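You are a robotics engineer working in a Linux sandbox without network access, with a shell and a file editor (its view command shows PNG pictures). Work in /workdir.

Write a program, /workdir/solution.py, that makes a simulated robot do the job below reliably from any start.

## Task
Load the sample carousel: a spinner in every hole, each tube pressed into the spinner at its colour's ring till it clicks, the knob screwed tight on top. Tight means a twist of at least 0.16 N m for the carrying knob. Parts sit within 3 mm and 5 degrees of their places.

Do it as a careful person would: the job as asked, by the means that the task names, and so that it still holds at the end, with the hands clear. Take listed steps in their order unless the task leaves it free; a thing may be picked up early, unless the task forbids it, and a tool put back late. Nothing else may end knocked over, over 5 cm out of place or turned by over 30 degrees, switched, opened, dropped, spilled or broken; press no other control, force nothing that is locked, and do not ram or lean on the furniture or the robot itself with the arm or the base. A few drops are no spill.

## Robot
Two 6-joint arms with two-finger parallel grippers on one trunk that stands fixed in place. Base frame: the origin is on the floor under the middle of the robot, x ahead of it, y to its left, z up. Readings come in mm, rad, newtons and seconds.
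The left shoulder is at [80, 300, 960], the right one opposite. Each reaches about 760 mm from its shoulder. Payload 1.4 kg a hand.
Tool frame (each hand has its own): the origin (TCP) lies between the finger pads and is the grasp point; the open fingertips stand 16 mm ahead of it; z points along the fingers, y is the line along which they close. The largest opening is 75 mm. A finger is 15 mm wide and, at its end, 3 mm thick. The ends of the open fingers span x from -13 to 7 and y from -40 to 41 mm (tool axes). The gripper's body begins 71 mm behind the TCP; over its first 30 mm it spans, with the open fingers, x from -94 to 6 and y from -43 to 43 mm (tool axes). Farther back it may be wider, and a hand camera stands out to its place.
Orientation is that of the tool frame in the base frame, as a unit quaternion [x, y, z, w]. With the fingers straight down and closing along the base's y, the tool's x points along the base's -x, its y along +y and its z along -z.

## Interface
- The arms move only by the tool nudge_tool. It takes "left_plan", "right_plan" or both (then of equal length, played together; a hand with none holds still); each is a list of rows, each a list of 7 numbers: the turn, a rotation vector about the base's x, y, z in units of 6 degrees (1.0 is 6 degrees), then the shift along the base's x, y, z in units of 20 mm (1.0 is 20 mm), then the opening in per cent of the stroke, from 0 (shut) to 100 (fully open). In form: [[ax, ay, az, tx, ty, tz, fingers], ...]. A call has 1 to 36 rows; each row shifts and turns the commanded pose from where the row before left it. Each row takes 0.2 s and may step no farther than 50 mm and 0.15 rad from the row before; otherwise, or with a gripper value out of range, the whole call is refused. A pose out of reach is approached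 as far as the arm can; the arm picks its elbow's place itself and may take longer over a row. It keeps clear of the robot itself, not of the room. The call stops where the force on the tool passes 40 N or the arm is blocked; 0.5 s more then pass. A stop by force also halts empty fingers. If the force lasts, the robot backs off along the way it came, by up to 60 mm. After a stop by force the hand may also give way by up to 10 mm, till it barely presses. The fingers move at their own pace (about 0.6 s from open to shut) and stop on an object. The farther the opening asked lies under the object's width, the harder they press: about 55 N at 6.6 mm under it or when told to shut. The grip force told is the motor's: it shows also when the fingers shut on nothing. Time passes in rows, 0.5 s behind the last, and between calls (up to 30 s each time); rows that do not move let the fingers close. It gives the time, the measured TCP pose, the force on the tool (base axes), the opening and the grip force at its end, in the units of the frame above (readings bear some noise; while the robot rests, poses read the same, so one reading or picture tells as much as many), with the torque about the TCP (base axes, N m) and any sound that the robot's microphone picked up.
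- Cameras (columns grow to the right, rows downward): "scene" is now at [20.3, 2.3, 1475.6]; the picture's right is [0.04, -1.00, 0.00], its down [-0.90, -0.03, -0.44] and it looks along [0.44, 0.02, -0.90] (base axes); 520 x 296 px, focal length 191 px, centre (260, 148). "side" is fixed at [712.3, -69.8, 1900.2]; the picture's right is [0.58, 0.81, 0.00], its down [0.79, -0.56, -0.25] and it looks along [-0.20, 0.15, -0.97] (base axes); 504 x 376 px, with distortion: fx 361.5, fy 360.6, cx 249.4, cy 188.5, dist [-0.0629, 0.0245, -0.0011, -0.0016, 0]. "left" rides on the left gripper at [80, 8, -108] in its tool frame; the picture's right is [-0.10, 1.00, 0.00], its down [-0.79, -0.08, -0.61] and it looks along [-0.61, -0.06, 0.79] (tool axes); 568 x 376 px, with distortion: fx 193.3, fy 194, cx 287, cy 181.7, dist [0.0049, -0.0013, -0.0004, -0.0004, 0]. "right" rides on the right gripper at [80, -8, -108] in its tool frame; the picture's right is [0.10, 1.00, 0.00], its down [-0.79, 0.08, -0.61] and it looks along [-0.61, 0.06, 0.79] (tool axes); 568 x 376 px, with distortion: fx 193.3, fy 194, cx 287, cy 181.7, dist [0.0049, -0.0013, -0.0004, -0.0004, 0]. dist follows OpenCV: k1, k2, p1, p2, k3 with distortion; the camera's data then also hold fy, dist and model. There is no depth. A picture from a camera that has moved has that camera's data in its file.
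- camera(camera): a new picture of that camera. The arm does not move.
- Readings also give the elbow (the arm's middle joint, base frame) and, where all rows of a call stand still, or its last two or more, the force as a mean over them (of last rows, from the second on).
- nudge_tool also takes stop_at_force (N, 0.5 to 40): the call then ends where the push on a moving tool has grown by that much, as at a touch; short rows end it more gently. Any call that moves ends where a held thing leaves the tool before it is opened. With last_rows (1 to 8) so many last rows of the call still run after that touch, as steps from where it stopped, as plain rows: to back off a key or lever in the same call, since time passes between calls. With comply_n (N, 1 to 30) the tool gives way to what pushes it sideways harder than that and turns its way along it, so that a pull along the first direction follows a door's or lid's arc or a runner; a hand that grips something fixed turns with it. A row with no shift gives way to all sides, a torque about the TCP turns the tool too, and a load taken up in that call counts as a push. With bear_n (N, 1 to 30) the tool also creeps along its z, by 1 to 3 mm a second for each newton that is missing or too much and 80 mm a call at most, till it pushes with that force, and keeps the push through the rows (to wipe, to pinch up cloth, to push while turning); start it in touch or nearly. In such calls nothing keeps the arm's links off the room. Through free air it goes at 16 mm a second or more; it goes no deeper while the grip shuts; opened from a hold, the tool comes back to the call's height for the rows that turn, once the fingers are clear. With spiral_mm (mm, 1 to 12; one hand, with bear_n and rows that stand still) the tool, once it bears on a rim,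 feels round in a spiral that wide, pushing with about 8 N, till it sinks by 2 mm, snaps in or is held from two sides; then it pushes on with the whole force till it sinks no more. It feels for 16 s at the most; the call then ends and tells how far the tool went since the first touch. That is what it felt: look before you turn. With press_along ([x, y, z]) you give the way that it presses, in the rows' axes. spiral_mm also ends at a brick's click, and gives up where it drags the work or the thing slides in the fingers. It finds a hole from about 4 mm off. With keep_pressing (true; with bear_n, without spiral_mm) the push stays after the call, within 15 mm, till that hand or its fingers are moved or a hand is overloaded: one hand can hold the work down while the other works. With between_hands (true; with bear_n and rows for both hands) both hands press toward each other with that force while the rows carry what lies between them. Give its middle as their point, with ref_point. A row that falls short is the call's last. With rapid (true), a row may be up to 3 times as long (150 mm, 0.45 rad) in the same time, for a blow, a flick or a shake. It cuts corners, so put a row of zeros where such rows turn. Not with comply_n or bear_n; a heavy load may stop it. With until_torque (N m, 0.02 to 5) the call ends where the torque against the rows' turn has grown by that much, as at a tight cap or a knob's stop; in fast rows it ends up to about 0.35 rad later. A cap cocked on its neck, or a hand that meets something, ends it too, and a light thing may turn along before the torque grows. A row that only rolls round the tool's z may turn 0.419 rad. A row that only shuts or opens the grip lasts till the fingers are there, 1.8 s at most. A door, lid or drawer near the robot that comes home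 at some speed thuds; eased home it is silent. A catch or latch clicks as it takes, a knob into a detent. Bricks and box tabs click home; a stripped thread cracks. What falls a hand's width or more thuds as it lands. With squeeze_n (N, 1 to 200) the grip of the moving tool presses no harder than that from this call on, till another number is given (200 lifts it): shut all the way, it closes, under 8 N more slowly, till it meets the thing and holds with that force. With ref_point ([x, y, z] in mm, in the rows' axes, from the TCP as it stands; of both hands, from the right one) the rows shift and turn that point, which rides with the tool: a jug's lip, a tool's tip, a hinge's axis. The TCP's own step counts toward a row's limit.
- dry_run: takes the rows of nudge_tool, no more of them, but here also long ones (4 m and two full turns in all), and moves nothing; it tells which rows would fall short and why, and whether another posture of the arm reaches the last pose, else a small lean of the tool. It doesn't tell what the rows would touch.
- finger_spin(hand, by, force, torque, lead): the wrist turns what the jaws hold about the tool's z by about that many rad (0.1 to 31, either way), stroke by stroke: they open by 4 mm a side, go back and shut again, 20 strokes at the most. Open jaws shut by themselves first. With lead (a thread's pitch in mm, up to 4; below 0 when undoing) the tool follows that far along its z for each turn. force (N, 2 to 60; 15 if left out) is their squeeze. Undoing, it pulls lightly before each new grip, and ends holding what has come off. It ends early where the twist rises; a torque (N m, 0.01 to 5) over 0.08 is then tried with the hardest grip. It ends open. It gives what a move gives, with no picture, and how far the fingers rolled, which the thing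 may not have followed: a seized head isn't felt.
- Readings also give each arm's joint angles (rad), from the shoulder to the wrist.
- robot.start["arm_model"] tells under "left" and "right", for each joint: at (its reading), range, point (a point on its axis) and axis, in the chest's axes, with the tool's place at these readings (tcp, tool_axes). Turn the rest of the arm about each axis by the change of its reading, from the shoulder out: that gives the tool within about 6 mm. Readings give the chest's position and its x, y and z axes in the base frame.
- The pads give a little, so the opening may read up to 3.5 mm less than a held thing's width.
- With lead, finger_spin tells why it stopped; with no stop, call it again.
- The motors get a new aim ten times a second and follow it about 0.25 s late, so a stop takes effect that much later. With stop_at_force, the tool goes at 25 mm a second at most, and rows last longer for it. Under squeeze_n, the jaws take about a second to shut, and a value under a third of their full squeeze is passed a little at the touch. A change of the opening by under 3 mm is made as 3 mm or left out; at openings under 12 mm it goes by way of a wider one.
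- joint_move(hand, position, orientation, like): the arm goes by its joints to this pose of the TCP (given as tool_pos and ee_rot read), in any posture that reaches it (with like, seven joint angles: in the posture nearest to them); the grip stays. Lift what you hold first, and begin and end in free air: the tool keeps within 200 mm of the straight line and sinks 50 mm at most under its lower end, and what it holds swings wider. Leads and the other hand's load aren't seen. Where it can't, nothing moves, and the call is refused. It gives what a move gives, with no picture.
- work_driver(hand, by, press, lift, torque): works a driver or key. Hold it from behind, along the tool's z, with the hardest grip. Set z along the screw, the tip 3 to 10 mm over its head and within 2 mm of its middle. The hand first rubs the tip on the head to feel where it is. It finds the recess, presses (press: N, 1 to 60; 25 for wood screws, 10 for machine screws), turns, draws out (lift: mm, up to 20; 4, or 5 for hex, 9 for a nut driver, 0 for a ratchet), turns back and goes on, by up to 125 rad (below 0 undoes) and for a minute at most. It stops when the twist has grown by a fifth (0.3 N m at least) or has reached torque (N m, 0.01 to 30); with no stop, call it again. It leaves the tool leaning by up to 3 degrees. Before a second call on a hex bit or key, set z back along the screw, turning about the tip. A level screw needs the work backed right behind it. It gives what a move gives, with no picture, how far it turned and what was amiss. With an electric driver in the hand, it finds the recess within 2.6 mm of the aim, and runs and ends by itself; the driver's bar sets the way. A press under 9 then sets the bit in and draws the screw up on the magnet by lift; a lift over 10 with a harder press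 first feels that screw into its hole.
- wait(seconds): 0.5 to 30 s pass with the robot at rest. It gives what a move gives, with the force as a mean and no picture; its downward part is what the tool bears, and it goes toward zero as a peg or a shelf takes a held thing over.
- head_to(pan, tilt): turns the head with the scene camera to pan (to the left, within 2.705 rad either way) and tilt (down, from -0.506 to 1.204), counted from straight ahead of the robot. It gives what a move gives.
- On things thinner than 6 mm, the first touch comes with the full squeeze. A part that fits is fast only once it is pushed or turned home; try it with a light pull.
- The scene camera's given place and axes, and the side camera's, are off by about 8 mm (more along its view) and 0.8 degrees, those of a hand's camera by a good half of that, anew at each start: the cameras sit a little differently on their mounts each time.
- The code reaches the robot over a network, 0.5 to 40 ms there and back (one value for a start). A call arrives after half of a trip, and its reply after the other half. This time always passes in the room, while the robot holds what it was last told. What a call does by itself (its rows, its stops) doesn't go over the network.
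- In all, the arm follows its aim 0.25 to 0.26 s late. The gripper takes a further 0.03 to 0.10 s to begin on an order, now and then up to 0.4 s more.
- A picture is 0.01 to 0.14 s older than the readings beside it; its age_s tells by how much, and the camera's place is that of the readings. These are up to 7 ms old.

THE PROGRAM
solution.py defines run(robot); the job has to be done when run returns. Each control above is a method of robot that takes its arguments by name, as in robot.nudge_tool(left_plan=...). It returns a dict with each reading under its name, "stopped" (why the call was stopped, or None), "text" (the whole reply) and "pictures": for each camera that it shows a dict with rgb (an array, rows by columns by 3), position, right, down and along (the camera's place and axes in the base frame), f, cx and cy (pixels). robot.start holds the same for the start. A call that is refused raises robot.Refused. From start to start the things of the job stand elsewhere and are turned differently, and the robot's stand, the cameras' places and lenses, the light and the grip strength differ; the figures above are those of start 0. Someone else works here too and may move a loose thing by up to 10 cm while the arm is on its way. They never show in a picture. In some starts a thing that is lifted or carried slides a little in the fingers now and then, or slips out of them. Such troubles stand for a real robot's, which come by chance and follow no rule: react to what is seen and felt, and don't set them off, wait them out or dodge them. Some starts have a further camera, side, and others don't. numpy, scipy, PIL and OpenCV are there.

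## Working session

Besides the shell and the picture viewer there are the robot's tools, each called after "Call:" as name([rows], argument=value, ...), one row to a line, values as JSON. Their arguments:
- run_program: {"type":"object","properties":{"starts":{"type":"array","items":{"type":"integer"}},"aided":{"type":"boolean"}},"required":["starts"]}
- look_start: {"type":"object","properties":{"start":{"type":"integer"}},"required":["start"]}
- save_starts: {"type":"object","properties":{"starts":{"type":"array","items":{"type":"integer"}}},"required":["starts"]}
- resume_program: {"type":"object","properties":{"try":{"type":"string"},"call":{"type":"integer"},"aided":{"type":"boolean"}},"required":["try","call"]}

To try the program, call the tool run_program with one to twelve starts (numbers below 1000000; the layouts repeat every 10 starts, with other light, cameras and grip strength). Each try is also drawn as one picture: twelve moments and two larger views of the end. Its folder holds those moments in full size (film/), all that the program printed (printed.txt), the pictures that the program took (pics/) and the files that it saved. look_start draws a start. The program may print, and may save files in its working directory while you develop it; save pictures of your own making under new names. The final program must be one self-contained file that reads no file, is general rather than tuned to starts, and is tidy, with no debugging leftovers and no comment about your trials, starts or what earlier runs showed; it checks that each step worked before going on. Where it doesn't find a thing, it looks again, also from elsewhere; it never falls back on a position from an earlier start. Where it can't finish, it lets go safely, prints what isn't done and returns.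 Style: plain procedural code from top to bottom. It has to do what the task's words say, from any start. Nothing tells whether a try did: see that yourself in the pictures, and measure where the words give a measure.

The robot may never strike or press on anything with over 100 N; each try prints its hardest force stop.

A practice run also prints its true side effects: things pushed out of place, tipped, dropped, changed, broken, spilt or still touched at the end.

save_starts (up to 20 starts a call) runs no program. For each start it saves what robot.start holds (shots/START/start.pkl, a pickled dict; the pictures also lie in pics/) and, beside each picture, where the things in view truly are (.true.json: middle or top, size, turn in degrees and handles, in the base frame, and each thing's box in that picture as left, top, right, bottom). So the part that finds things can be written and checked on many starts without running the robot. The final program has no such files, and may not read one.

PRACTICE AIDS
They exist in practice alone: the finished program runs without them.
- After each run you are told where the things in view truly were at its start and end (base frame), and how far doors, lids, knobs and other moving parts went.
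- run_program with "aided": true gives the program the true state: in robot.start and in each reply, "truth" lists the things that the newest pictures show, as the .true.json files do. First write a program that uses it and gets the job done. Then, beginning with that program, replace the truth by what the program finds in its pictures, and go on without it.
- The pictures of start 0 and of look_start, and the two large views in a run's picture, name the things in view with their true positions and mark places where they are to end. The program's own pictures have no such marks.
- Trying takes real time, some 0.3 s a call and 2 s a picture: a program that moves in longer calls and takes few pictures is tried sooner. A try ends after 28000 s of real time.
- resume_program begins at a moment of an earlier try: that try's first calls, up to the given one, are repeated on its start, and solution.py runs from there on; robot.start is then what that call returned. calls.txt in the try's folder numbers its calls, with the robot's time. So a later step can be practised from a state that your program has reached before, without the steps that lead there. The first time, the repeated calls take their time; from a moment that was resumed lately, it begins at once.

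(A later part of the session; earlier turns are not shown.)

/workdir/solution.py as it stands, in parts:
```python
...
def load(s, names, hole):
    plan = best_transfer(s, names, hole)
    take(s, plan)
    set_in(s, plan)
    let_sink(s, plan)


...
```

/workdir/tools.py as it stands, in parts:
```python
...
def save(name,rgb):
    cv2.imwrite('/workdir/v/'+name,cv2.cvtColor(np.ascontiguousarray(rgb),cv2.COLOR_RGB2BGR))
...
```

Call:
run_program(starts=[147,148,149,150,151,152,153,154,155,156,157,158])

```text
start 147: the program ran to its end; ended at 2213 s after 1082 calls; force stops 0; side effects: none; picture: runs/043_start147/film.png
truly, at the start (base frame, mm): sample carousel middle [589.0, 31.0, 839.0], turned -87.0 degrees; carousel spinner middle [425.0, 229.0, 783.0], turned -7.0 degrees; carousel spinner middle [431.0, 279.0, 783.0], turned 18.0 degrees; carousel spinner middle [437.0, 329.0, 783.0], turned 43.0 degrees; carousel spinner middle [443.0, 378.0, 783.0], turned 68.0 degrees; carousel spinner middle [479.0, 223.0, 783.0], turned 93.0 degrees; carousel spinner middle [485.0, 272.0, 783.0], turned 118.0 degrees; carousel spinner middle [491.0, 322.0, 783.0], turned 143.0 degrees; carousel spinner middle [497.0, 372.0, 783.0], turned 168.0 degrees; red-capped tube middle [518.0, -262.0, 836.0], turned 35.0 degrees; blue-capped tube middle [447.0, -251.0, 836.0], turned 35.0 degrees; yellow-capped tube middle [462.0, -179.0, 836.0], turned 35.0 degrees; green-capped tube middle [502.0, -334.0, 836.0], turned 35.0 degrees; white-capped tube middle [418.0, -210.0, 836.0], turned 35.0 degrees; purple-capped tube middle [489.0, -221.0, 836.0], turned 35.0 degrees; orange-capped tube middle [474.0, -293.0, 836.0], turned 35.0 degrees
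truly, at the end (base frame, mm): sample carousel middle [583.0, 29.0, 839.0], turned -93.0 degrees; carousel spinner middle [648.0, -1.0, 861.0], turned -23.0 degrees; carousel spinner middle [650.0, 54.0, 861.0], turned -33.0 degrees; carousel spinner middle [613.0, 95.0, 861.0], turned 22.0 degrees; carousel spinner middle [558.0, 97.0, 861.0], turned 30.0 degrees; carousel spinner middle [607.0, -38.0, 861.0], turned 65.0 degrees; carousel spinner middle [552.0, -36.0, 861.0], turned 78.0 degrees; carousel spinner middle [517.0, 60.0, 861.0], turned 113.0 degrees; carousel spinner middle [515.0, 4.0, 861.0], turned 118.0 degrees; red-capped tube middle [517.0, 60.0, 847.0], turned 61.0 degrees; blue-capped tube middle [558.0, 97.0, 847.0], turned 66.0 degrees; yellow-capped tube middle [613.0, 95.0, 847.0], turned 54.0 degrees; green-capped tube middle [650.0, 54.0, 847.0], turned 49.0 degrees; white-capped tube middle [648.0, -1.0, 847.0], turned 39.0 degrees; purple-capped tube middle [607.0, -38.0, 847.0], turned 88.0 degrees; orange-capped tube middle [552.0, -36.0, 847.0], turned 56.0 degrees
The carousel is loaded and its knob is tight.

start 148: the program ran to its end; ended at 2292 s after 1117 calls; force stops 0; side effects: none; picture: runs/043_start148/film.png
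truly, at the start (base frame, mm): sample carousel middle [584.0, 59.0, 839.0], turned -90.0 degrees; carousel spinner middle [472.0, 210.0, 783.0], turned 11.0 degrees; carousel spinner middle [463.0, 259.0, 783.0], turned 36.0 degrees; carousel spinner middle [454.0, 308.0, 783.0], turned 61.0 degrees; carousel spinner middle [444.0, 357.0, 783.0], turned 86.0 degrees; carousel spinner middle [525.0, 220.0, 783.0], turned 111.0 degrees; carousel spinner middle [516.0, 269.0, 783.0], turned 136.0 degrees; carousel spinner middle [507.0, 318.0, 783.0], turned 161.0 degrees; carousel spinner middle [498.0, 367.0, 783.0], turned -174.0 degrees; red-capped tube middle [477.0, -226.0, 836.0], turned 32.0 degrees; blue-capped tube middle [407.0, -212.0, 836.0], turned 32.0 degrees; yellow-capped tube middle [427.0, -141.0, 836.0], turned 32.0 degrees; green-capped tube middle [458.0, -297.0, 836.0], turned 32.0 degrees; white-capped tube middle [381.0, -169.0, 836.0], turned 32.0 degrees; purple-capped tube middle [451.0, -184.0, 836.0], turned 32.0 degrees; orange-capped tube middle [431.0, -255.0, 836.0], turned 32.0 degrees
truly, at the end (base frame, mm): sample carousel middle [574.0, 56.0, 839.0], turned -99.0 degrees; carousel spinner middle [591.0, -13.0, 861.0], turned 27.0 degrees; carousel spinner middle [610.0, 118.0, 861.0], turned -9.0 degrees; carousel spinner middle [635.0, 19.0, 861.0], turned 16.0 degrees; carousel spinner middle [643.0, 73.0, 861.0], turned 5.0 degrees; carousel spinner middle [503.0, 39.0, 861.0], turned 86.0 degrees; carousel spinner middle [512.0, 93.0, 861.0], turned 91.0 degrees; carousel spinner middle [536.0, -5.0, 861.0], turned 128.0 degrees; carousel spinner middle [556.0, 126.0, 861.0], turned 150.0 degrees; red-capped tube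 middle [512.0, 93.0, 847.0], turned 51.0 degrees; blue-capped tube middle [556.0, 126.0, 847.0], turned 71.0 degrees; yellow-capped tube middle [610.0, 118.0, 847.0], turned 51.0 degrees; green-capped tube middle [643.0, 73.0, 847.0], turned 21.0 degrees; white-capped tube middle [635.0, 19.0, 847.0], turned 92.0 degrees; purple-capped tube middle [591.0, -13.0, 847.0], turned 90.0 degrees; orange-capped tube middle [536.0, -5.0, 847.0], turned 45.0 degrees
The carousel is loaded and its knob is tight.

start 149: the program ran to its end; ended at 2043 s after 971 calls; force stops 0; side effects: none; picture: runs/043_start149/film.png
truly, at the start (base frame, mm): sample carousel middle [364.0, 433.0, 839.0], turned -48.0 degrees; carousel spinner middle [216.0, 563.0, 783.0], turned 31.0 degrees; carousel spinner middle [190.0, 606.0, 783.0], turned 56.0 degrees; carousel spinner middle [164.0, 649.0, 783.0], turned 81.0 degrees; carousel spinner middle [138.0, 692.0, 783.0], turned 106.0 degrees; carousel spinner middle [262.0, 591.0, 783.0], turned 131.0 degrees; carousel spinner middle [236.0, 634.0, 783.0], turned 156.0 degrees; carousel spinner middle [211.0, 677.0, 783.0], turned -179.0 degrees; carousel spinner middle [185.0, 720.0, 783.0], turned -154.0 degrees; red-capped tube middle [496.0, 159.0, 836.0], turned 22.0 degrees; blue-capped tube middle [429.0, 184.0, 836.0], turned 22.0 degrees; yellow-capped tube middle [460.0, 251.0, 836.0], turned 22.0 degrees; green-capped tube middle [465.0, 92.0, 836.0], turned 22.0 degrees; white-capped tube middle [410.0, 231.0, 836.0], turned 22.0 degrees; purple-capped tube middle [477.0, 205.0, 836.0], turned 22.0 degrees; orange-capped tube middle [446.0, 138.0, 836.0], turned 22.0 degrees
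truly, at the end (base frame, mm): sample carousel middle [364.0, 433.0, 839.0], turned -48.0 degrees; carousel spinner middle [395.0, 498.0, 861.0], turned 43.0 degrees; carousel spinner middle [431.0, 457.0, 861.0], turned 2.0 degrees; carousel spinner middle [428.0, 402.0, 861.0], turned -6.0 degrees; carousel spinner middle [387.0, 365.0, 861.0], turned 42.0 degrees; carousel spinner middle [339.0, 500.0, 861.0], turned 123.0 degrees; carousel spinner middle [298.0, 464.0, 861.0], turned 113.0 degrees; carousel spinner middle [296.0, 408.0, 861.0], turned 127.0 degrees; carousel spinner middle [332.0, 368.0, 861.0], turned 142.0 degrees; red-capped tube middle [296.0, 408.0, 847.0], turned 63.0 degrees; blue-capped tube middle [298.0, 464.0, 847.0], turned 76.0 degrees; yellow-capped tube middle [339.0, 500.0, 847.0], turned 68.0 degrees; green-capped tube middle [395.0, 498.0, 847.0], turned 103.0 degrees; white-capped tube middle [431.0, 457.0, 847.0], turned 57.0 degrees; purple-capped tube middle [428.0, 402.0, 847.0], turned 42.0 degrees; orange-capped tube middle [387.0, 365.0, 847.0], turned 55.0 degrees
The carousel is loaded and its knob is tight.

start 150: the program ran to its end; ended at 2093 s after 1008 calls; force stops 0; side effects: none; picture: runs/043_start150/film.png
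truly, at the start (base frame, mm): sample carousel middle [583.0, 21.0, 839.0], turned -91.0 degrees; carousel spinner middle [498.0, 190.0, 783.0], turned 16.0 degrees; carousel spinner middle [484.0, 238.0, 783.0], turned 41.0 degrees; carousel spinner middle [470.0, 286.0, 783.0], turned 66.0 degrees; carousel spinner middle [457.0, 334.0, 783.0], turned 91.0 degrees; carousel spinner middle [549.0, 204.0, 783.0], turned 116.0 degrees; carousel spinner middle [536.0, 252.0, 783.0], turned 141.0 degrees; carousel spinner middle [522.0, 300.0, 783.0], turned 166.0 degrees; carousel spinner middle [509.0, 349.0, 783.0], turned -169.0 degrees; red-capped tube middle [479.0, -233.0, 836.0], turned 17.0 degrees; blue-capped tube middle [414.0, -200.0, 836.0], turned 17.0 degrees; yellow-capped tube middle [451.0, -137.0, 836.0], turned 17.0 degrees; green-capped tube middle [441.0, -296.0, 836.0], turned 17.0 degrees; white-capped tube middle [400.0, -153.0, 836.0], turned 17.0 degrees; purple-capped tube middle [464.0, -185.0, 836.0], turned 17.0 degrees; orange-capped tube middle [427.0, -248.0, 836.0], turned 17.0 degrees
truly, at the end (base frame, mm): sample carousel middle [581.0, 21.0, 839.0], turned -93.0 degrees; carousel spinner middle [646.0, -10.0, 861.0], turned 40.0 degrees; carousel spinner middle [605.0, -47.0, 861.0], turned 61.0 degrees; carousel spinner middle [613.0, 86.0, 861.0], turned 30.0 degrees; carousel spinner middle [513.0, -3.0, 861.0], turned 93.0 degrees; carousel spinner middle [516.0, 52.0, 861.0], turned 132.0 degrees; carousel spinner middle [550.0, -43.0, 861.0], turned 117.0 degrees; carousel spinner middle [557.0, 89.0, 861.0], turned 150.0 degrees; red-capped tube middle [516.0, 52.0, 847.0], turned 37.0 degrees; blue-capped tube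 middle [557.0, 89.0, 847.0], turned 22.0 degrees; yellow-capped tube middle [613.0, 86.0, 847.0], turned 40.0 degrees; green-capped tube middle [649.0, 45.0, 847.0], turned -28.0 degrees; white-capped tube middle [646.0, -10.0, 847.0], turned 61.0 degrees; purple-capped tube middle [605.0, -47.0, 847.0], turned 97.0 degrees; orange-capped tube middle [550.0, -43.0, 847.0], turned 36.0 degrees; black-capped tube middle [513.0, -3.0, 847.0], turned 44.0 degrees
The carousel is loaded and its knob is tight.

start 151: the program ran to its end; ended at 2229 s after 1110 calls; force stops 0; side effects: none; picture: runs/043_start151/film.png
truly, at the start (base frame, mm): sample carousel middle [629.0, 33.0, 839.0], turned -89.0 degrees; carousel spinner middle [531.0, 201.0, 783.0], turned 10.0 degrees; carousel spinner middle [522.0, 250.0, 783.0], turned 35.0 degrees; carousel spinner middle [513.0, 299.0, 783.0], turned 60.0 degrees; carousel spinner middle [505.0, 348.0, 783.0], turned 85.0 degrees; carousel spinner middle [584.0, 210.0, 783.0], turned 110.0 degrees; carousel spinner middle [576.0, 259.0, 783.0], turned 135.0 degrees; carousel spinner middle [567.0, 309.0, 783.0], turned 160.0 degrees; carousel spinner middle [558.0, 358.0, 783.0], turned -175.0 degrees; red-capped tube middle [509.0, -263.0, 836.0], turned 7.0 degrees; blue-capped tube middle [448.0, -220.0, 836.0], turned 7.0 degrees; yellow-capped tube middle [496.0, -166.0, 836.0], turned 7.0 degrees; green-capped tube middle [462.0, -322.0, 836.0], turned 11.0 degrees; white-capped tube middle [442.0, -171.0, 836.0], turned 7.0 degrees; purple-capped tube middle [502.0, -216.0, 836.0], turned 7.0 degrees; orange-capped tube middle [454.0, -273.0, 836.0], turned 17.0 degrees
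truly, at the end (base frame, mm): sample carousel middle [630.0, 35.0, 839.0], turned -92.0 degrees; carousel spinner middle [655.0, -32.0, 861.0], turned 3.0 degrees; carousel spinner middle [659.0, 101.0, 861.0], turned 3.0 degrees; carousel spinner middle [695.0, 7.0, 861.0], turned 24.0 degrees; carousel spinner middle [697.0, 61.0, 861.0], turned 34.0 degrees; carousel spinner middle [562.0, 10.0, 861.0], turned 84.0 degrees; carousel spinner middle [564.0, 64.0, 861.0], turned 98.0 degrees; carousel spinner middle [600.0, -30.0, 861.0], turned 128.0 degrees; carousel spinner middle [604.0, 102.0, 861.0], turned 153.0 degrees; red-capped tube middle [564.0, 64.0, 847.0], turned 39.0 degrees; blue-capped tube middle [604.0, 102.0, 847.0], turned 1.0 degrees; yellow-capped tube middle [659.0, 101.0, 847.0], turned 29.0 degrees; white-capped tube middle [695.0, 7.0, 847.0], turned 24.0 degrees; purple-capped tube middle [655.0, -32.0, 847.0], turned 90.0 degrees; orange-capped tube middle [600.0, -30.0, 847.0], turned 38.0 degrees; black-capped tube middle [562.0, 10.0, 847.0], turned 37.0 degrees
The carousel is loaded and its knob is tight.

start 152: the program ran to its end; ended at 2042 s after 1000 calls; force stops 0; side effects: none; picture: runs/043_start152/film.png
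truly, at the start (base frame, mm): sample carousel middle [611.0, 26.0, 839.0], turned -87.0 degrees; carousel spinner middle [449.0, 211.0, 783.0], turned 22.0 degrees; carousel spinner middle [431.0, 257.0, 783.0], turned 47.0 degrees; carousel spinner middle [412.0, 304.0, 783.0], turned 72.0 degrees; carousel spinner middle [393.0, 350.0, 783.0], turned 97.0 degrees; carousel spinner middle [499.0, 231.0, 783.0], turned 122.0 degrees; carousel spinner middle [481.0, 278.0, 783.0], turned 147.0 degrees; carousel spinner middle [462.0, 324.0, 783.0], turned 172.0 degrees; carousel spinner middle [443.0, 370.0, 783.0], turned -163.0 degrees; red-capped tube middle [527.0, -250.0, 836.0], turned 7.0 degrees; blue-capped tube middle [470.0, -207.0, 836.0], turned 7.0 degrees; yellow-capped tube middle [517.0, -151.0, 836.0], turned 7.0 degrees; green-capped tube middle [480.0, -306.0, 836.0], turned 7.0 degrees; white-capped tube middle [463.0, -158.0, 836.0], turned 7.0 degrees; purple-capped tube middle [521.0, -200.0, 836.0], turned 7.0 degrees; orange-capped tube middle [474.0, -257.0, 836.0], turned 7.0 degrees
truly, at the end (base frame, mm): sample carousel middle [604.0, 25.0, 839.0], turned -95.0 degrees; carousel spinner middle [668.0, -8.0, 861.0], turned -10.0 degrees; carousel spinner middle [672.0, 47.0, 861.0], turned -40.0 degrees; carousel spinner middle [571.0, -40.0, 861.0], turned 23.0 degrees; carousel spinner middle [636.0, 89.0, 861.0], turned 46.0 degrees; carousel spinner middle [626.0, -44.0, 861.0], turned 67.0 degrees; carousel spinner middle [540.0, 57.0, 861.0], turned 114.0 degrees; carousel spinner middle [535.0, 2.0, 861.0], turned 116.0 degrees; carousel spinner middle [582.0, 92.0, 861.0], turned 150.0 degrees; red-capped tube middle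 [540.0, 57.0, 847.0], turned 29.0 degrees; blue-capped tube middle [582.0, 92.0, 847.0], turned 23.0 degrees; yellow-capped tube middle [636.0, 89.0, 847.0], turned 28.0 degrees; green-capped tube middle [672.0, 47.0, 847.0], turned -22.0 degrees; white-capped tube middle [668.0, -8.0, 847.0], turned 75.0 degrees; purple-capped tube middle [626.0, -44.0, 847.0], turned 19.0 degrees; orange-capped tube middle [571.0, -40.0, 847.0], turned 23.0 degrees
The carousel is loaded and its knob is tight.

start 153: the program ran to its end; ended at 2236 s after 1074 calls; force stops 0; side effects: none; picture: runs/043_start153/film.png
truly, at the start (base frame, mm): sample carousel middle [571.0, 79.0, 839.0], turned -95.0 degrees; carousel spinner middle [393.0, 276.0, 783.0], turned -39.0 degrees; carousel spinner middle [424.0, 315.0, 783.0], turned -14.0 degrees; carousel spinner middle [456.0, 354.0, 783.0], turned 11.0 degrees; carousel spinner middle [487.0, 393.0, 783.0], turned 36.0 degrees; carousel spinner middle [435.0, 243.0, 783.0], turned 61.0 degrees; carousel spinner middle [466.0, 282.0, 783.0], turned 86.0 degrees; carousel spinner middle [498.0, 320.0, 783.0], turned 111.0 degrees; carousel spinner middle [529.0, 359.0, 783.0], turned 136.0 degrees; red-capped tube middle [517.0, -217.0, 836.0], turned -7.0 degrees; blue-capped tube middle [471.0, -162.0, 836.0], turned -7.0 degrees; yellow-capped tube middle [531.0, -118.0, 836.0], turned -7.0 degrees; green-capped tube middle [458.0, -260.0, 836.0], turned -7.0 degrees; white-capped tube middle [477.0, -112.0, 836.0], turned -7.0 degrees; purple-capped tube middle [523.0, -167.0, 836.0], turned -7.0 degrees; orange-capped tube middle [463.0, -211.0, 836.0], turned -7.0 degrees
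truly, at the end (base frame, mm): sample carousel middle [565.0, 73.0, 839.0], turned -97.0 degrees; carousel spinner middle [635.0, 92.0, 861.0], turned -57.0 degrees; carousel spinner middle [628.0, 37.0, 861.0], turned -45.0 degrees; carousel spinner middle [584.0, 4.0, 861.0], turned 4.0 degrees; carousel spinner middle [530.0, 10.0, 861.0], turned -24.0 degrees; carousel spinner middle [601.0, 135.0, 861.0], turned 31.0 degrees; carousel spinner middle [546.0, 142.0, 861.0], turned 73.0 degrees; carousel spinner middle [503.0, 108.0, 861.0], turned 84.0 degrees; carousel spinner middle [496.0, 53.0, 861.0], turned 101.0 degrees; red-capped tube middle [503.0, 108.0, 847.0], turned 25.0 degrees; blue-capped tube middle [546.0, 142.0, 847.0], turned 13.0 degrees; yellow-capped tube middle [601.0, 135.0, 847.0], turned 20.0 degrees; green-capped tube middle [635.0, 92.0, 847.0], turned -37.0 degrees; white-capped tube middle [628.0, 37.0, 847.0], turned 23.0 degrees; purple-capped tube middle [584.0, 4.0, 847.0], turned 50.0 degrees; orange-capped tube middle [530.0, 10.0, 847.0], turned 14.0 degrees
The carousel is loaded and its knob is tight.

start 154: the program ran to its end; ended at 2168 s after 1031 calls; force stops 0; side effects: none; picture: runs/043_start154/film.png
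truly, at the start (base frame, mm): sample carousel middle [616.0, 48.0, 839.0], turned -93.0 degrees; carousel spinner middle [511.0, 241.0, 783.0], turned 21.0 degrees; carousel spinner middle [493.0, 288.0, 783.0], turned 46.0 degrees; carousel spinner middle [475.0, 334.0, 783.0], turned 71.0 degrees; carousel spinner middle [457.0, 381.0, 783.0], turned 96.0 degrees; carousel spinner middle [561.0, 260.0, 783.0], turned 121.0 degrees; carousel spinner middle [543.0, 307.0, 783.0], turned 146.0 degrees; carousel spinner middle [526.0, 354.0, 783.0], turned 171.0 degrees; carousel spinner middle [508.0, 400.0, 783.0], turned -164.0 degrees; red-capped tube middle [521.0, -285.0, 836.0], turned 3.0 degrees; blue-capped tube middle [466.0, -238.0, 836.0], turned 3.0 degrees; yellow-capped tube middle [517.0, -185.0, 836.0], turned 3.0 degrees; green-capped tube middle [469.0, -338.0, 836.0], turned 3.0 degrees; white-capped tube middle [463.0, -188.0, 836.0], turned 3.0 degrees; purple-capped tube middle [517.0, -235.0, 836.0], turned 3.0 degrees; orange-capped tube middle [466.0, -288.0, 836.0], turned 3.0 degrees
truly, at the end (base frame, mm): sample carousel middle [611.0, 48.0, 839.0], turned -96.0 degrees; carousel spinner middle [675.0, 13.0, 861.0], turned 1.0 degrees; carousel spinner middle [632.0, -21.0, 861.0], turned 38.0 degrees; carousel spinner middle [646.0, 111.0, 861.0], turned 30.0 degrees; carousel spinner middle [680.0, 68.0, 861.0], turned 43.0 degrees; carousel spinner middle [542.0, 28.0, 861.0], turned 93.0 degrees; carousel spinner middle [549.0, 83.0, 861.0], turned 110.0 degrees; carousel spinner middle [576.0, -15.0, 861.0], turned 116.0 degrees; carousel spinner middle [591.0, 117.0, 861.0], turned 154.0 degrees; red-capped tube middle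 [549.0, 83.0, 847.0], turned 35.0 degrees; blue-capped tube middle [591.0, 117.0, 847.0], turned 24.0 degrees; yellow-capped tube middle [646.0, 111.0, 847.0], turned 21.0 degrees; green-capped tube middle [680.0, 68.0, 847.0], turned 3.0 degrees; white-capped tube middle [675.0, 13.0, 847.0], turned 59.0 degrees; purple-capped tube middle [632.0, -21.0, 847.0], turned 86.0 degrees; orange-capped tube middle [576.0, -15.0, 847.0], turned 27.0 degrees
The carousel is loaded and its knob is tight.

start 155: the program ran to its end; ended at 2227 s after 1110 calls; force stops 0; side effects: none; picture: runs/043_start155/film.png
truly, at the start (base frame, mm): sample carousel middle [605.0, 30.0, 839.0], turned -86.0 degrees; carousel spinner middle [411.0, 224.0, 783.0], turned -5.0 degrees; carousel spinner middle [415.0, 274.0, 783.0], turned 20.0 degrees; carousel spinner middle [420.0, 323.0, 783.0], turned 45.0 degrees; carousel spinner middle [424.0, 373.0, 783.0], turned 70.0 degrees; carousel spinner middle [465.0, 219.0, 783.0], turned 95.0 degrees; carousel spinner middle [469.0, 269.0, 783.0], turned 120.0 degrees; carousel spinner middle [473.0, 319.0, 783.0], turned 145.0 degrees; carousel spinner middle [477.0, 369.0, 783.0], turned 170.0 degrees; red-capped tube middle [430.0, -217.0, 836.0], turned 0.0 degrees; blue-capped tube middle [373.0, -170.0, 836.0], turned 0.0 degrees; yellow-capped tube middle [426.0, -117.0, 836.0], turned 3.0 degrees; green-capped tube middle [380.0, -272.0, 836.0], turned 4.0 degrees; white-capped tube middle [372.0, -119.0, 836.0], turned 2.0 degrees; purple-capped tube middle [427.0, -168.0, 836.0], turned 0.0 degrees; orange-capped tube middle [375.0, -221.0, 836.0], turned 1.0 degrees
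truly, at the end (base frame, mm): sample carousel middle [598.0, 28.0, 839.0], turned -92.0 degrees; carousel spinner middle [664.0, -1.0, 861.0], turned -11.0 degrees; carousel spinner middle [627.0, 94.0, 861.0], turned 1.0 degrees; carousel spinner middle [569.0, -38.0, 861.0], turned 13.0 degrees; carousel spinner middle [665.0, 54.0, 861.0], turned 21.0 degrees; carousel spinner middle [624.0, -39.0, 861.0], turned 62.0 degrees; carousel spinner middle [572.0, 96.0, 861.0], turned 96.0 degrees; carousel spinner middle [530.0, 2.0, 861.0], turned 108.0 degrees; carousel spinner middle [532.0, 57.0, 861.0], turned 133.0 degrees; red-capped tube middle [532.0, 57.0, 847.0], turned 16.0 degrees; blue-capped tube middle [572.0, 96.0, 847.0], turned -16.0 degrees; yellow-capped tube middle [627.0, 94.0, 847.0], turned 25.0 degrees; white-capped tube middle [664.0, -1.0, 847.0], turned 23.0 degrees; purple-capped tube middle [624.0, -39.0, 847.0], turned 58.0 degrees; orange-capped tube middle [569.0, -38.0, 847.0], turned 0.0 degrees; black-capped tube middle [530.0, 2.0, 847.0], turned 20.0 degrees
The carousel is loaded and its knob is tight.

start 156: the program ran to its end; ended at 2269 s after 1079 calls; force stops 0; side effects: none; picture: runs/043_start156/film.png
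truly, at the start (base frame, mm): sample carousel middle [628.0, 22.0, 839.0], turned -87.0 degrees; carousel spinner middle [481.0, 241.0, 783.0], turned 19.0 degrees; carousel spinner middle [464.0, 288.0, 783.0], turned 44.0 degrees; carousel spinner middle [448.0, 335.0, 783.0], turned 69.0 degrees; carousel spinner middle [431.0, 382.0, 783.0], turned 94.0 degrees; carousel spinner middle [532.0, 258.0, 783.0], turned 119.0 degrees; carousel spinner middle [515.0, 306.0, 783.0], turned 144.0 degrees; carousel spinner middle [499.0, 353.0, 783.0], turned 169.0 degrees; carousel spinner middle [482.0, 400.0, 783.0], turned -166.0 degrees; red-capped tube middle [546.0, -256.0, 836.0], turned -6.0 degrees; blue-capped tube middle [499.0, -202.0, 836.0], turned -6.0 degrees; yellow-capped tube middle [557.0, -158.0, 836.0], turned -6.0 degrees; green-capped tube middle [487.0, -301.0, 836.0], turned -6.0 degrees; white-capped tube middle [504.0, -152.0, 836.0], turned -6.0 degrees; purple-capped tube middle [550.0, -207.0, 836.0], turned -6.0 degrees; orange-capped tube middle [492.0, -251.0, 836.0], turned -6.0 degrees
truly, at the end (base frame, mm): sample carousel middle [628.0, 20.0, 839.0], turned -89.0 degrees; carousel spinner middle [695.0, -6.0, 861.0], turned -1.0 degrees; carousel spinner middle [695.0, 49.0, 861.0], turned -19.0 degrees; carousel spinner middle [602.0, -47.0, 861.0], turned 34.0 degrees; carousel spinner middle [655.0, 87.0, 861.0], turned 53.0 degrees; carousel spinner middle [656.0, -46.0, 861.0], turned 67.0 degrees; carousel spinner middle [562.0, 46.0, 861.0], turned 116.0 degrees; carousel spinner middle [562.0, -9.0, 861.0], turned 129.0 degrees; carousel spinner middle [600.0, 86.0, 861.0], turned 158.0 degrees; red-capped tube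 middle [562.0, 46.0, 847.0], turned 19.0 degrees; blue-capped tube middle [600.0, 86.0, 847.0], turned 14.0 degrees; yellow-capped tube middle [655.0, 87.0, 847.0], turned 16.0 degrees; green-capped tube middle [695.0, 49.0, 847.0], turned -33.0 degrees; white-capped tube middle [695.0, -6.0, 847.0], turned 58.0 degrees; purple-capped tube middle [656.0, -46.0, 847.0], turned 19.0 degrees; orange-capped tube middle [602.0, -47.0, 847.0], turned 9.0 degrees
The carousel is loaded and its knob is tight.

start 157: the program ran to its end; ended at 2168 s after 1044 calls; force stops 0; side effects: none; picture: runs/043_start157/film.png
truly, at the start (base frame, mm): sample carousel middle [589.0, 31.0, 839.0], turned -87.0 degrees; carousel spinner middle [425.0, 229.0, 783.0], turned -7.0 degrees; carousel spinner middle [431.0, 279.0, 783.0], turned 18.0 degrees; carousel spinner middle [437.0, 329.0, 783.0], turned 43.0 degrees; carousel spinner middle [443.0, 378.0, 783.0], turned 68.0 degrees; carousel spinner middle [479.0, 223.0, 783.0], turned 93.0 degrees; carousel spinner middle [485.0, 272.0, 783.0], turned 118.0 degrees; carousel spinner middle [491.0, 322.0, 783.0], turned 143.0 degrees; carousel spinner middle [497.0, 372.0, 783.0], turned 168.0 degrees; red-capped tube middle [518.0, -262.0, 836.0], turned 35.0 degrees; blue-capped tube middle [447.0, -251.0, 836.0], turned 35.0 degrees; yellow-capped tube middle [462.0, -179.0, 836.0], turned 35.0 degrees; green-capped tube middle [502.0, -334.0, 836.0], turned 35.0 degrees; white-capped tube middle [418.0, -210.0, 836.0], turned 35.0 degrees; purple-capped tube middle [489.0, -221.0, 836.0], turned 35.0 degrees; orange-capped tube middle [474.0, -293.0, 836.0], turned 35.0 degrees
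truly, at the end (base frame, mm): sample carousel middle [586.0, 30.0, 839.0], turned -90.0 degrees; carousel spinner middle [653.0, 3.0, 861.0], turned -16.0 degrees; carousel spinner middle [653.0, 58.0, 861.0], turned -37.0 degrees; carousel spinner middle [613.0, 97.0, 861.0], turned 22.0 degrees; carousel spinner middle [559.0, -36.0, 861.0], turned 27.0 degrees; carousel spinner middle [614.0, -36.0, 861.0], turned 62.0 degrees; carousel spinner middle [558.0, 97.0, 861.0], turned 100.0 degrees; carousel spinner middle [520.0, 2.0, 861.0], turned 114.0 degrees; carousel spinner middle [519.0, 57.0, 861.0], turned 130.0 degrees; red-capped tube middle [519.0, 57.0, 847.0], turned 57.0 degrees; blue-capped tube middle [558.0, 97.0, 847.0], turned 66.0 degrees; yellow-capped tube middle [613.0, 97.0, 847.0], turned 60.0 degrees; white-capped tube middle [653.0, 3.0, 847.0], turned 34.0 degrees; purple-capped tube middle [614.0, -36.0, 847.0], turned 27.0 degrees; orange-capped tube middle [559.0, -36.0, 847.0], turned 50.0 degrees; black-capped tube middle [520.0, 2.0, 847.0], turned 43.0 degrees
The carousel is loaded and its knob is tight.

start 158: the program ran to its end; ended at 2274 s after 1095 calls; force stops 0; side effects: none; picture: runs/043_start158/film.png
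truly, at the start (base frame, mm): sample carousel middle [584.0, 59.0, 839.0], turned -90.0 degrees; carousel spinner middle [472.0, 210.0, 783.0], turned 11.0 degrees; carousel spinner middle [463.0, 259.0, 783.0], turned 36.0 degrees; carousel spinner middle [454.0, 308.0, 783.0], turned 61.0 degrees; carousel spinner middle [444.0, 357.0, 783.0], turned 86.0 degrees; carousel spinner middle [525.0, 220.0, 783.0], turned 111.0 degrees; carousel spinner middle [516.0, 269.0, 783.0], turned 136.0 degrees; carousel spinner middle [507.0, 318.0, 783.0], turned 161.0 degrees; carousel spinner middle [498.0, 367.0, 783.0], turned -174.0 degrees; red-capped tube middle [477.0, -226.0, 836.0], turned 32.0 degrees; blue-capped tube middle [407.0, -212.0, 836.0], turned 32.0 degrees; yellow-capped tube middle [427.0, -141.0, 836.0], turned 32.0 degrees; green-capped tube middle [458.0, -297.0, 836.0], turned 32.0 degrees; white-capped tube middle [381.0, -169.0, 836.0], turned 32.0 degrees; purple-capped tube middle [451.0, -184.0, 836.0], turned 32.0 degrees; orange-capped tube middle [431.0, -255.0, 836.0], turned 32.0 degrees
truly, at the end (base frame, mm): sample carousel middle [583.0, 59.0, 839.0], turned -90.0 degrees; carousel spinner middle [611.0, -8.0, 861.0], turned 35.0 degrees; carousel spinner middle [612.0, 125.0, 861.0], turned 7.0 degrees; carousel spinner middle [650.0, 31.0, 861.0], turned 28.0 degrees; carousel spinner middle [517.0, 31.0, 861.0], turned 91.0 degrees; carousel spinner middle [517.0, 86.0, 861.0], turned 99.0 degrees; carousel spinner middle [555.0, -8.0, 861.0], turned 131.0 degrees; carousel spinner middle [557.0, 126.0, 861.0], turned 159.0 degrees; red-capped tube middle [517.0, 86.0, 847.0], turned 61.0 degrees; blue-capped tube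 middle [557.0, 126.0, 847.0], turned 78.0 degrees; yellow-capped tube middle [612.0, 125.0, 847.0], turned 65.0 degrees; green-capped tube middle [650.0, 86.0, 847.0], turned 56.0 degrees; white-capped tube middle [650.0, 31.0, 847.0], turned 104.0 degrees; purple-capped tube middle [611.0, -8.0, 847.0], turned 99.0 degrees; orange-capped tube middle [555.0, -8.0, 847.0], turned 57.0 degrees; black-capped tube middle [517.0, 31.0, 847.0], turned 62.0 degrees
The carousel is loaded and its knob is tight.
```

```bash
cd /workdir && cmp solution.py solution_final_v3.py && ls runs/043_start147 runs/043_start147/film; head -c 1500 runs/043_start147/calls.txt; echo; tail -n 40 runs/043_start147/calls.txt | cut -c1-260; for d in runs/043_start*; do echo $d click=$(grep -ci click $d/calls.txt) thud=$(grep -ci thud $d/calls.txt) crack=$(grep -ci crack $d/calls.txt) printed=$(wc -l < $d/printed.txt); done; cat mont.py | head -40
```

```text
runs/043_start147:
calls.txt
film
film.png
pics
printed.txt
solution.py

runs/043_start147/film:
00_0s.png
01_55s.png
02_113s.png
03_191s.png
04_313s.png
05_489s.png
06_793s.png
07_980s.png
08_1212s.png
09_1495s.png
10_1844s.png
11_2213s.png
1 3.4 s nudge_tool
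2 3.5 s camera
3 6.9 s nudge_tool
4 7.0 s camera
5 7.9 s joint_move
6 12.3 s nudge_tool
7 13.1 s joint_move
8 16.1 s nudge_tool
9 17.1 s head_to
10 17.1 s camera
11 22.8 s camera
12 22.8 s camera
13 29.4 s nudge_tool
14 29.4 s camera
15 33.7 s nudge_tool
16 33.7 s camera
17 42.2 s nudge_tool
18 48.2 s nudge_tool
19 48.2 s camera
20 54.5 s nudge_tool
21 54.5 s camera
22 61.1 s nudge_tool
23 61.1 s camera
24 67.9 s nudge_tool
25 67.9 s camera
26 71.5 s nudge_tool
27 71.5 s camera
28 72.5 s camera
29 77.3 s nudge_tool
30 81.5 s nudge_tool
31 81.5 s camera
32 87.4 s nudge_tool
33 87.4 s camera
34 94.6 s nudge_tool
35 99.7 s nudge_tool
36 99.7 s camera
37 104.4 s nudge_tool
38 104.4 s camera
39 106.6 s nudge_tool
40 112.7 s nudge_tool
41 112.8 s camera
42 116.0 s nudge_tool
43 116.0 s camera
44 118.2 s nudge_tool
45 118.2 s camera
46 120.8 s nudge_tool
47 124.0 s nudge_tool
48 124.0 s camera
49 124.5 s camera
50 126.1 s joint_move
51 134.2 s nudge_tool
52 135.2 s joint_move
53 140.8 s nudge_tool
54 140.8 s camera
55 141.1 s camera
56 143.3 s nudge_tool
57 143.4 s camera
58 143.7 s camera
59 145.8 s nudge_tool
60 145.8 s camera
61 146.0 s camera
62 148.9 s nudge_tool
63 151.0 s nudge_tool
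64 151.1 s camera
65 151.4 s camera
66 154.7 s nudge_tool
67 156.2 s nudge_tool
68 158.6 s nudge_tool
69 158.6 s camera
70 159.0 s camera
71 170.3 s nudge_tool
72 171.9 s nudge_tool
73 177.6 s nudge_tool
74 177.6 s camera
75 179.8 s nudge_tool
76 182.5 s nudge_tool
77 182.6 s ca
1043 2142.4 s camera
1044 2145.2 s nudge_tool
1045 2145.2 s camera
1046 2146.8 s nudge_tool
1047 2148.3 s nudge_tool
1048 2149.1 s joint_move
1049 2156.9 s nudge_tool
1050 2157.0 s camera
1051 2157.4 s camera
1052 2160.2 s nudge_tool
1053 2162.4 s nudge_tool
1054 2162.4 s camera
1055 2165.1 s nudge_tool
1056 2165.2 s camera
1057 2168.1 s nudge_tool
1058 2168.2 s camera
1059 2170.9 s nudge_tool
1060 2171.0 s camera
1061 2173.8 s nudge_tool
1062 2173.9 s camera
1063 2176.6 s nudge_tool
1064 2176.7 s camera
1065 2179.4 s nudge_tool
1066 2179.5 s camera
1067 2181.1 s nudge_tool
1068 2182.6 s nudge_tool
1069 2183.3 s joint_move
1070 2191.2 s nudge_tool
1071 2191.2 s camera
1072 2191.5 s camera
1073 2194.1 s nudge_tool
1074 2196.2 s nudge_tool
1075 2196.2 s camera
1076 2197.9 s nudge_tool
1077 2199.4 s nudge_tool
1078 2201.8 s nudge_tool
1079 2201.8 s camera
1080 2202.3 s camera
1081 2209.4 s nudge_tool
1082 2212.9 s nudge_tool
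runs/043_start147 click=0 thud=0 crack=0 printed=1
runs/043_start148 click=0 thud=0 crack=0 printed=1
runs/043_start149 click=0 thud=0 crack=0 printed=1
runs/043_start150 click=0 thud=0 crack=0 printed=1
runs/043_start151 click=0 thud=0 crack=0 printed=1
runs/043_start152 click=0 thud=0 crack=0 printed=1
runs/043_start153 click=0 thud=0 crack=0 printed=1
runs/043_start154 click=0 thud=0 crack=0 printed=1
runs/043_start155 click=0 thud=0 crack=0 printed=1
runs/043_start156 click=0 thud=0 crack=0 printed=1
runs/043_start157 click=0 thud=0 crack=0 printed=1
runs/043_start158 click=0 thud=0 crack=0 printed=1
from PIL import Image, ImageDraw
import glob,os,sys
d,lo,hi=sys.argv[1],int(sys.argv[2]),int(sys.argv[3])
fs=[f for f in sorted(glob.glob(d+'/pics/*.png'),key=lambda f:int(os.path.basename(f).split('_')[0])) if lo<=int(os.path.basename(f).split('_')[0])<=hi]
W,H=330,218;n=6
im=Image.new('RGB',(W*n,H*-(-len(fs)//n)))
for i,f in enumerate(fs):
    p=Image.open(f).convert('RGB').resize((W,H))
    if 'scene' not in f: p=p.rotate(180)
    ImageDraw.Draw(p).text((3,3),os.path.basename(f),fill=(255,0,0))
    im.paste(p,((i%n)*W,(i//n)*H))
im.save('/tmp/m.png');print(len(fs))
```

View /workdir/runs/043_start148/film.png

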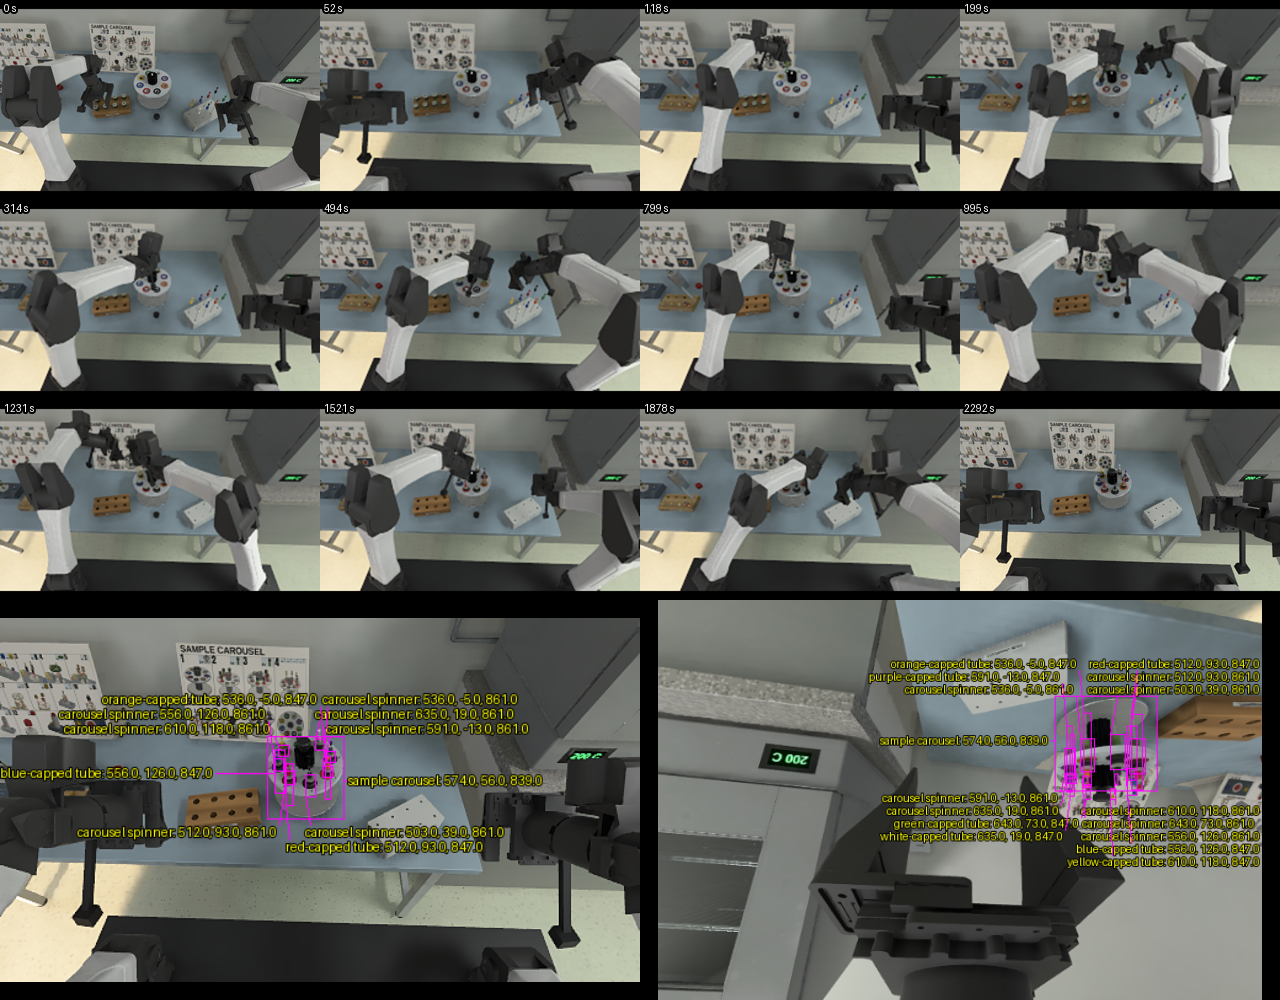

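```bash
cd /workdir && cat > endview.py <<'E'
from PIL import Image, ImageDraw
import glob,os,json,numpy as np
mid={147:(583,29),148:(574,56),149:(364,433),150:(581,21),151:(630,35),152:(604,25),153:(565,73),154:(611,48),155:(598,28),156:(628,20),157:(586,30),158:(583,59)}
W=400
im=Image.new('RGB',(W*4,W*3)); im2=Image.new('RGB',(W*4,250*3))
for i,(k,c) in enumerate(mid.items()):
    d=f'runs/043_start{k}'
    fs=sorted(glob.glob(d+'/pics/*.png'),key=lambda f:int(os.path.basename(f).split('_')[0]))
    best=None
    for f in fs[-8:]:
        j=f[:-4]+'.json'
        if not os.path.exists(j) or 'scene' in f or 'side' in f: continue
        m=json.load(open(j)); p=np.array([*c,890.])-np.array(m['position'])
        z=p@np.array(m['along'])
        if z<40: continue
        u=m['cx']+m['f']*(p@np.array(m['right']))/z; v=m['cy']+m['f']*(p@np.array(m['down']))/z
        r=m['f']*125/z
        if 60<u<508 and 40<v<336: best=(f,u,v,r)
    f,u,v,r=best
    p=Image.open(f).convert('RGB').crop((int(u-r),int(v-r),int(u+r),int(v+r))).resize((W,W),Image.LANCZOS).rotate(180)
    ImageDraw.Draw(p).text((3,3),f'{k} {os.path.basename(f)} of {os.path.basename(fs[-1])}',fill=(255,0,0))
    im.paste(p,((i%4)*W,(i//4)*W))
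    q=Image.open(sorted(glob.glob(d+'/film/*.png'))[-1]).convert('RGB').resize((W,250),Image.LANCZOS)
    ImageDraw.Draw(q).text((3,3),str(k),fill=(255,0,0))
    im2.paste(q,((i%4)*W,(i//4)*250))
im.save('/tmp/end_close.png'); im2.save('/tmp/end_wide.png')
E
python endview.py; cat runs/043_start*/printed.txt | sort | uniq -c; grep -n "click" solution.py | head -20; sed -n '/^def tighten/,/^def [a-z_]*(/p' solution.py | head -60
```

```text
     12 The carousel is loaded and its knob is tight.
259:                        clicked=False, barred=False, doubted=set(), tried=[], haunts={}, twists=[], dragged=0,
306:    s.clicked |= "snap" in str(reply.get("heard", ""))
2000:    """Push a tube that stands in its spinner down, harder each time, till it clicks."""
2019:        if s.clicked:
2023:    if not s.clicked:
2024:        raise Setback(f"the {name} did not click")
2507:        s.clicked = False
def tighten_knob(s):
    """Screw the knob tight, and make sure that it then sits on the post."""
    if not tight(s):
        strokes = [widest_stroke(s, hand, TILTS[::2], (20, 50)) for hand in HANDS]
        if not any(strokes):
            raise Setback("no hand can turn the knob")
        screw_down(s, max(filter(None, strokes), key=lambda stroke: stroke.merit))
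    loosen(s, "knob", [0.05, 0.05, 0.5, 0.001, 0.001])
    check_seat(s, "knob")
    if knob_height(s) > 2.5:
        raise Setback("the knob sticks before it is down")


# ---------------------------------------------------------------- a part that has fallen

# For each sort of part: the height on it that is sought first, how high that lies over the surface
# when the part is on its side, and how steeply its axis then rises.
RESTS = {"spinner": (26, 10.3, 4.5 * DEG), "tube": (151, 5.7, 1.3 * DEG), "knob": (22, 18.5, 24 * DEG)}


def agreement(views, points, colour):
```

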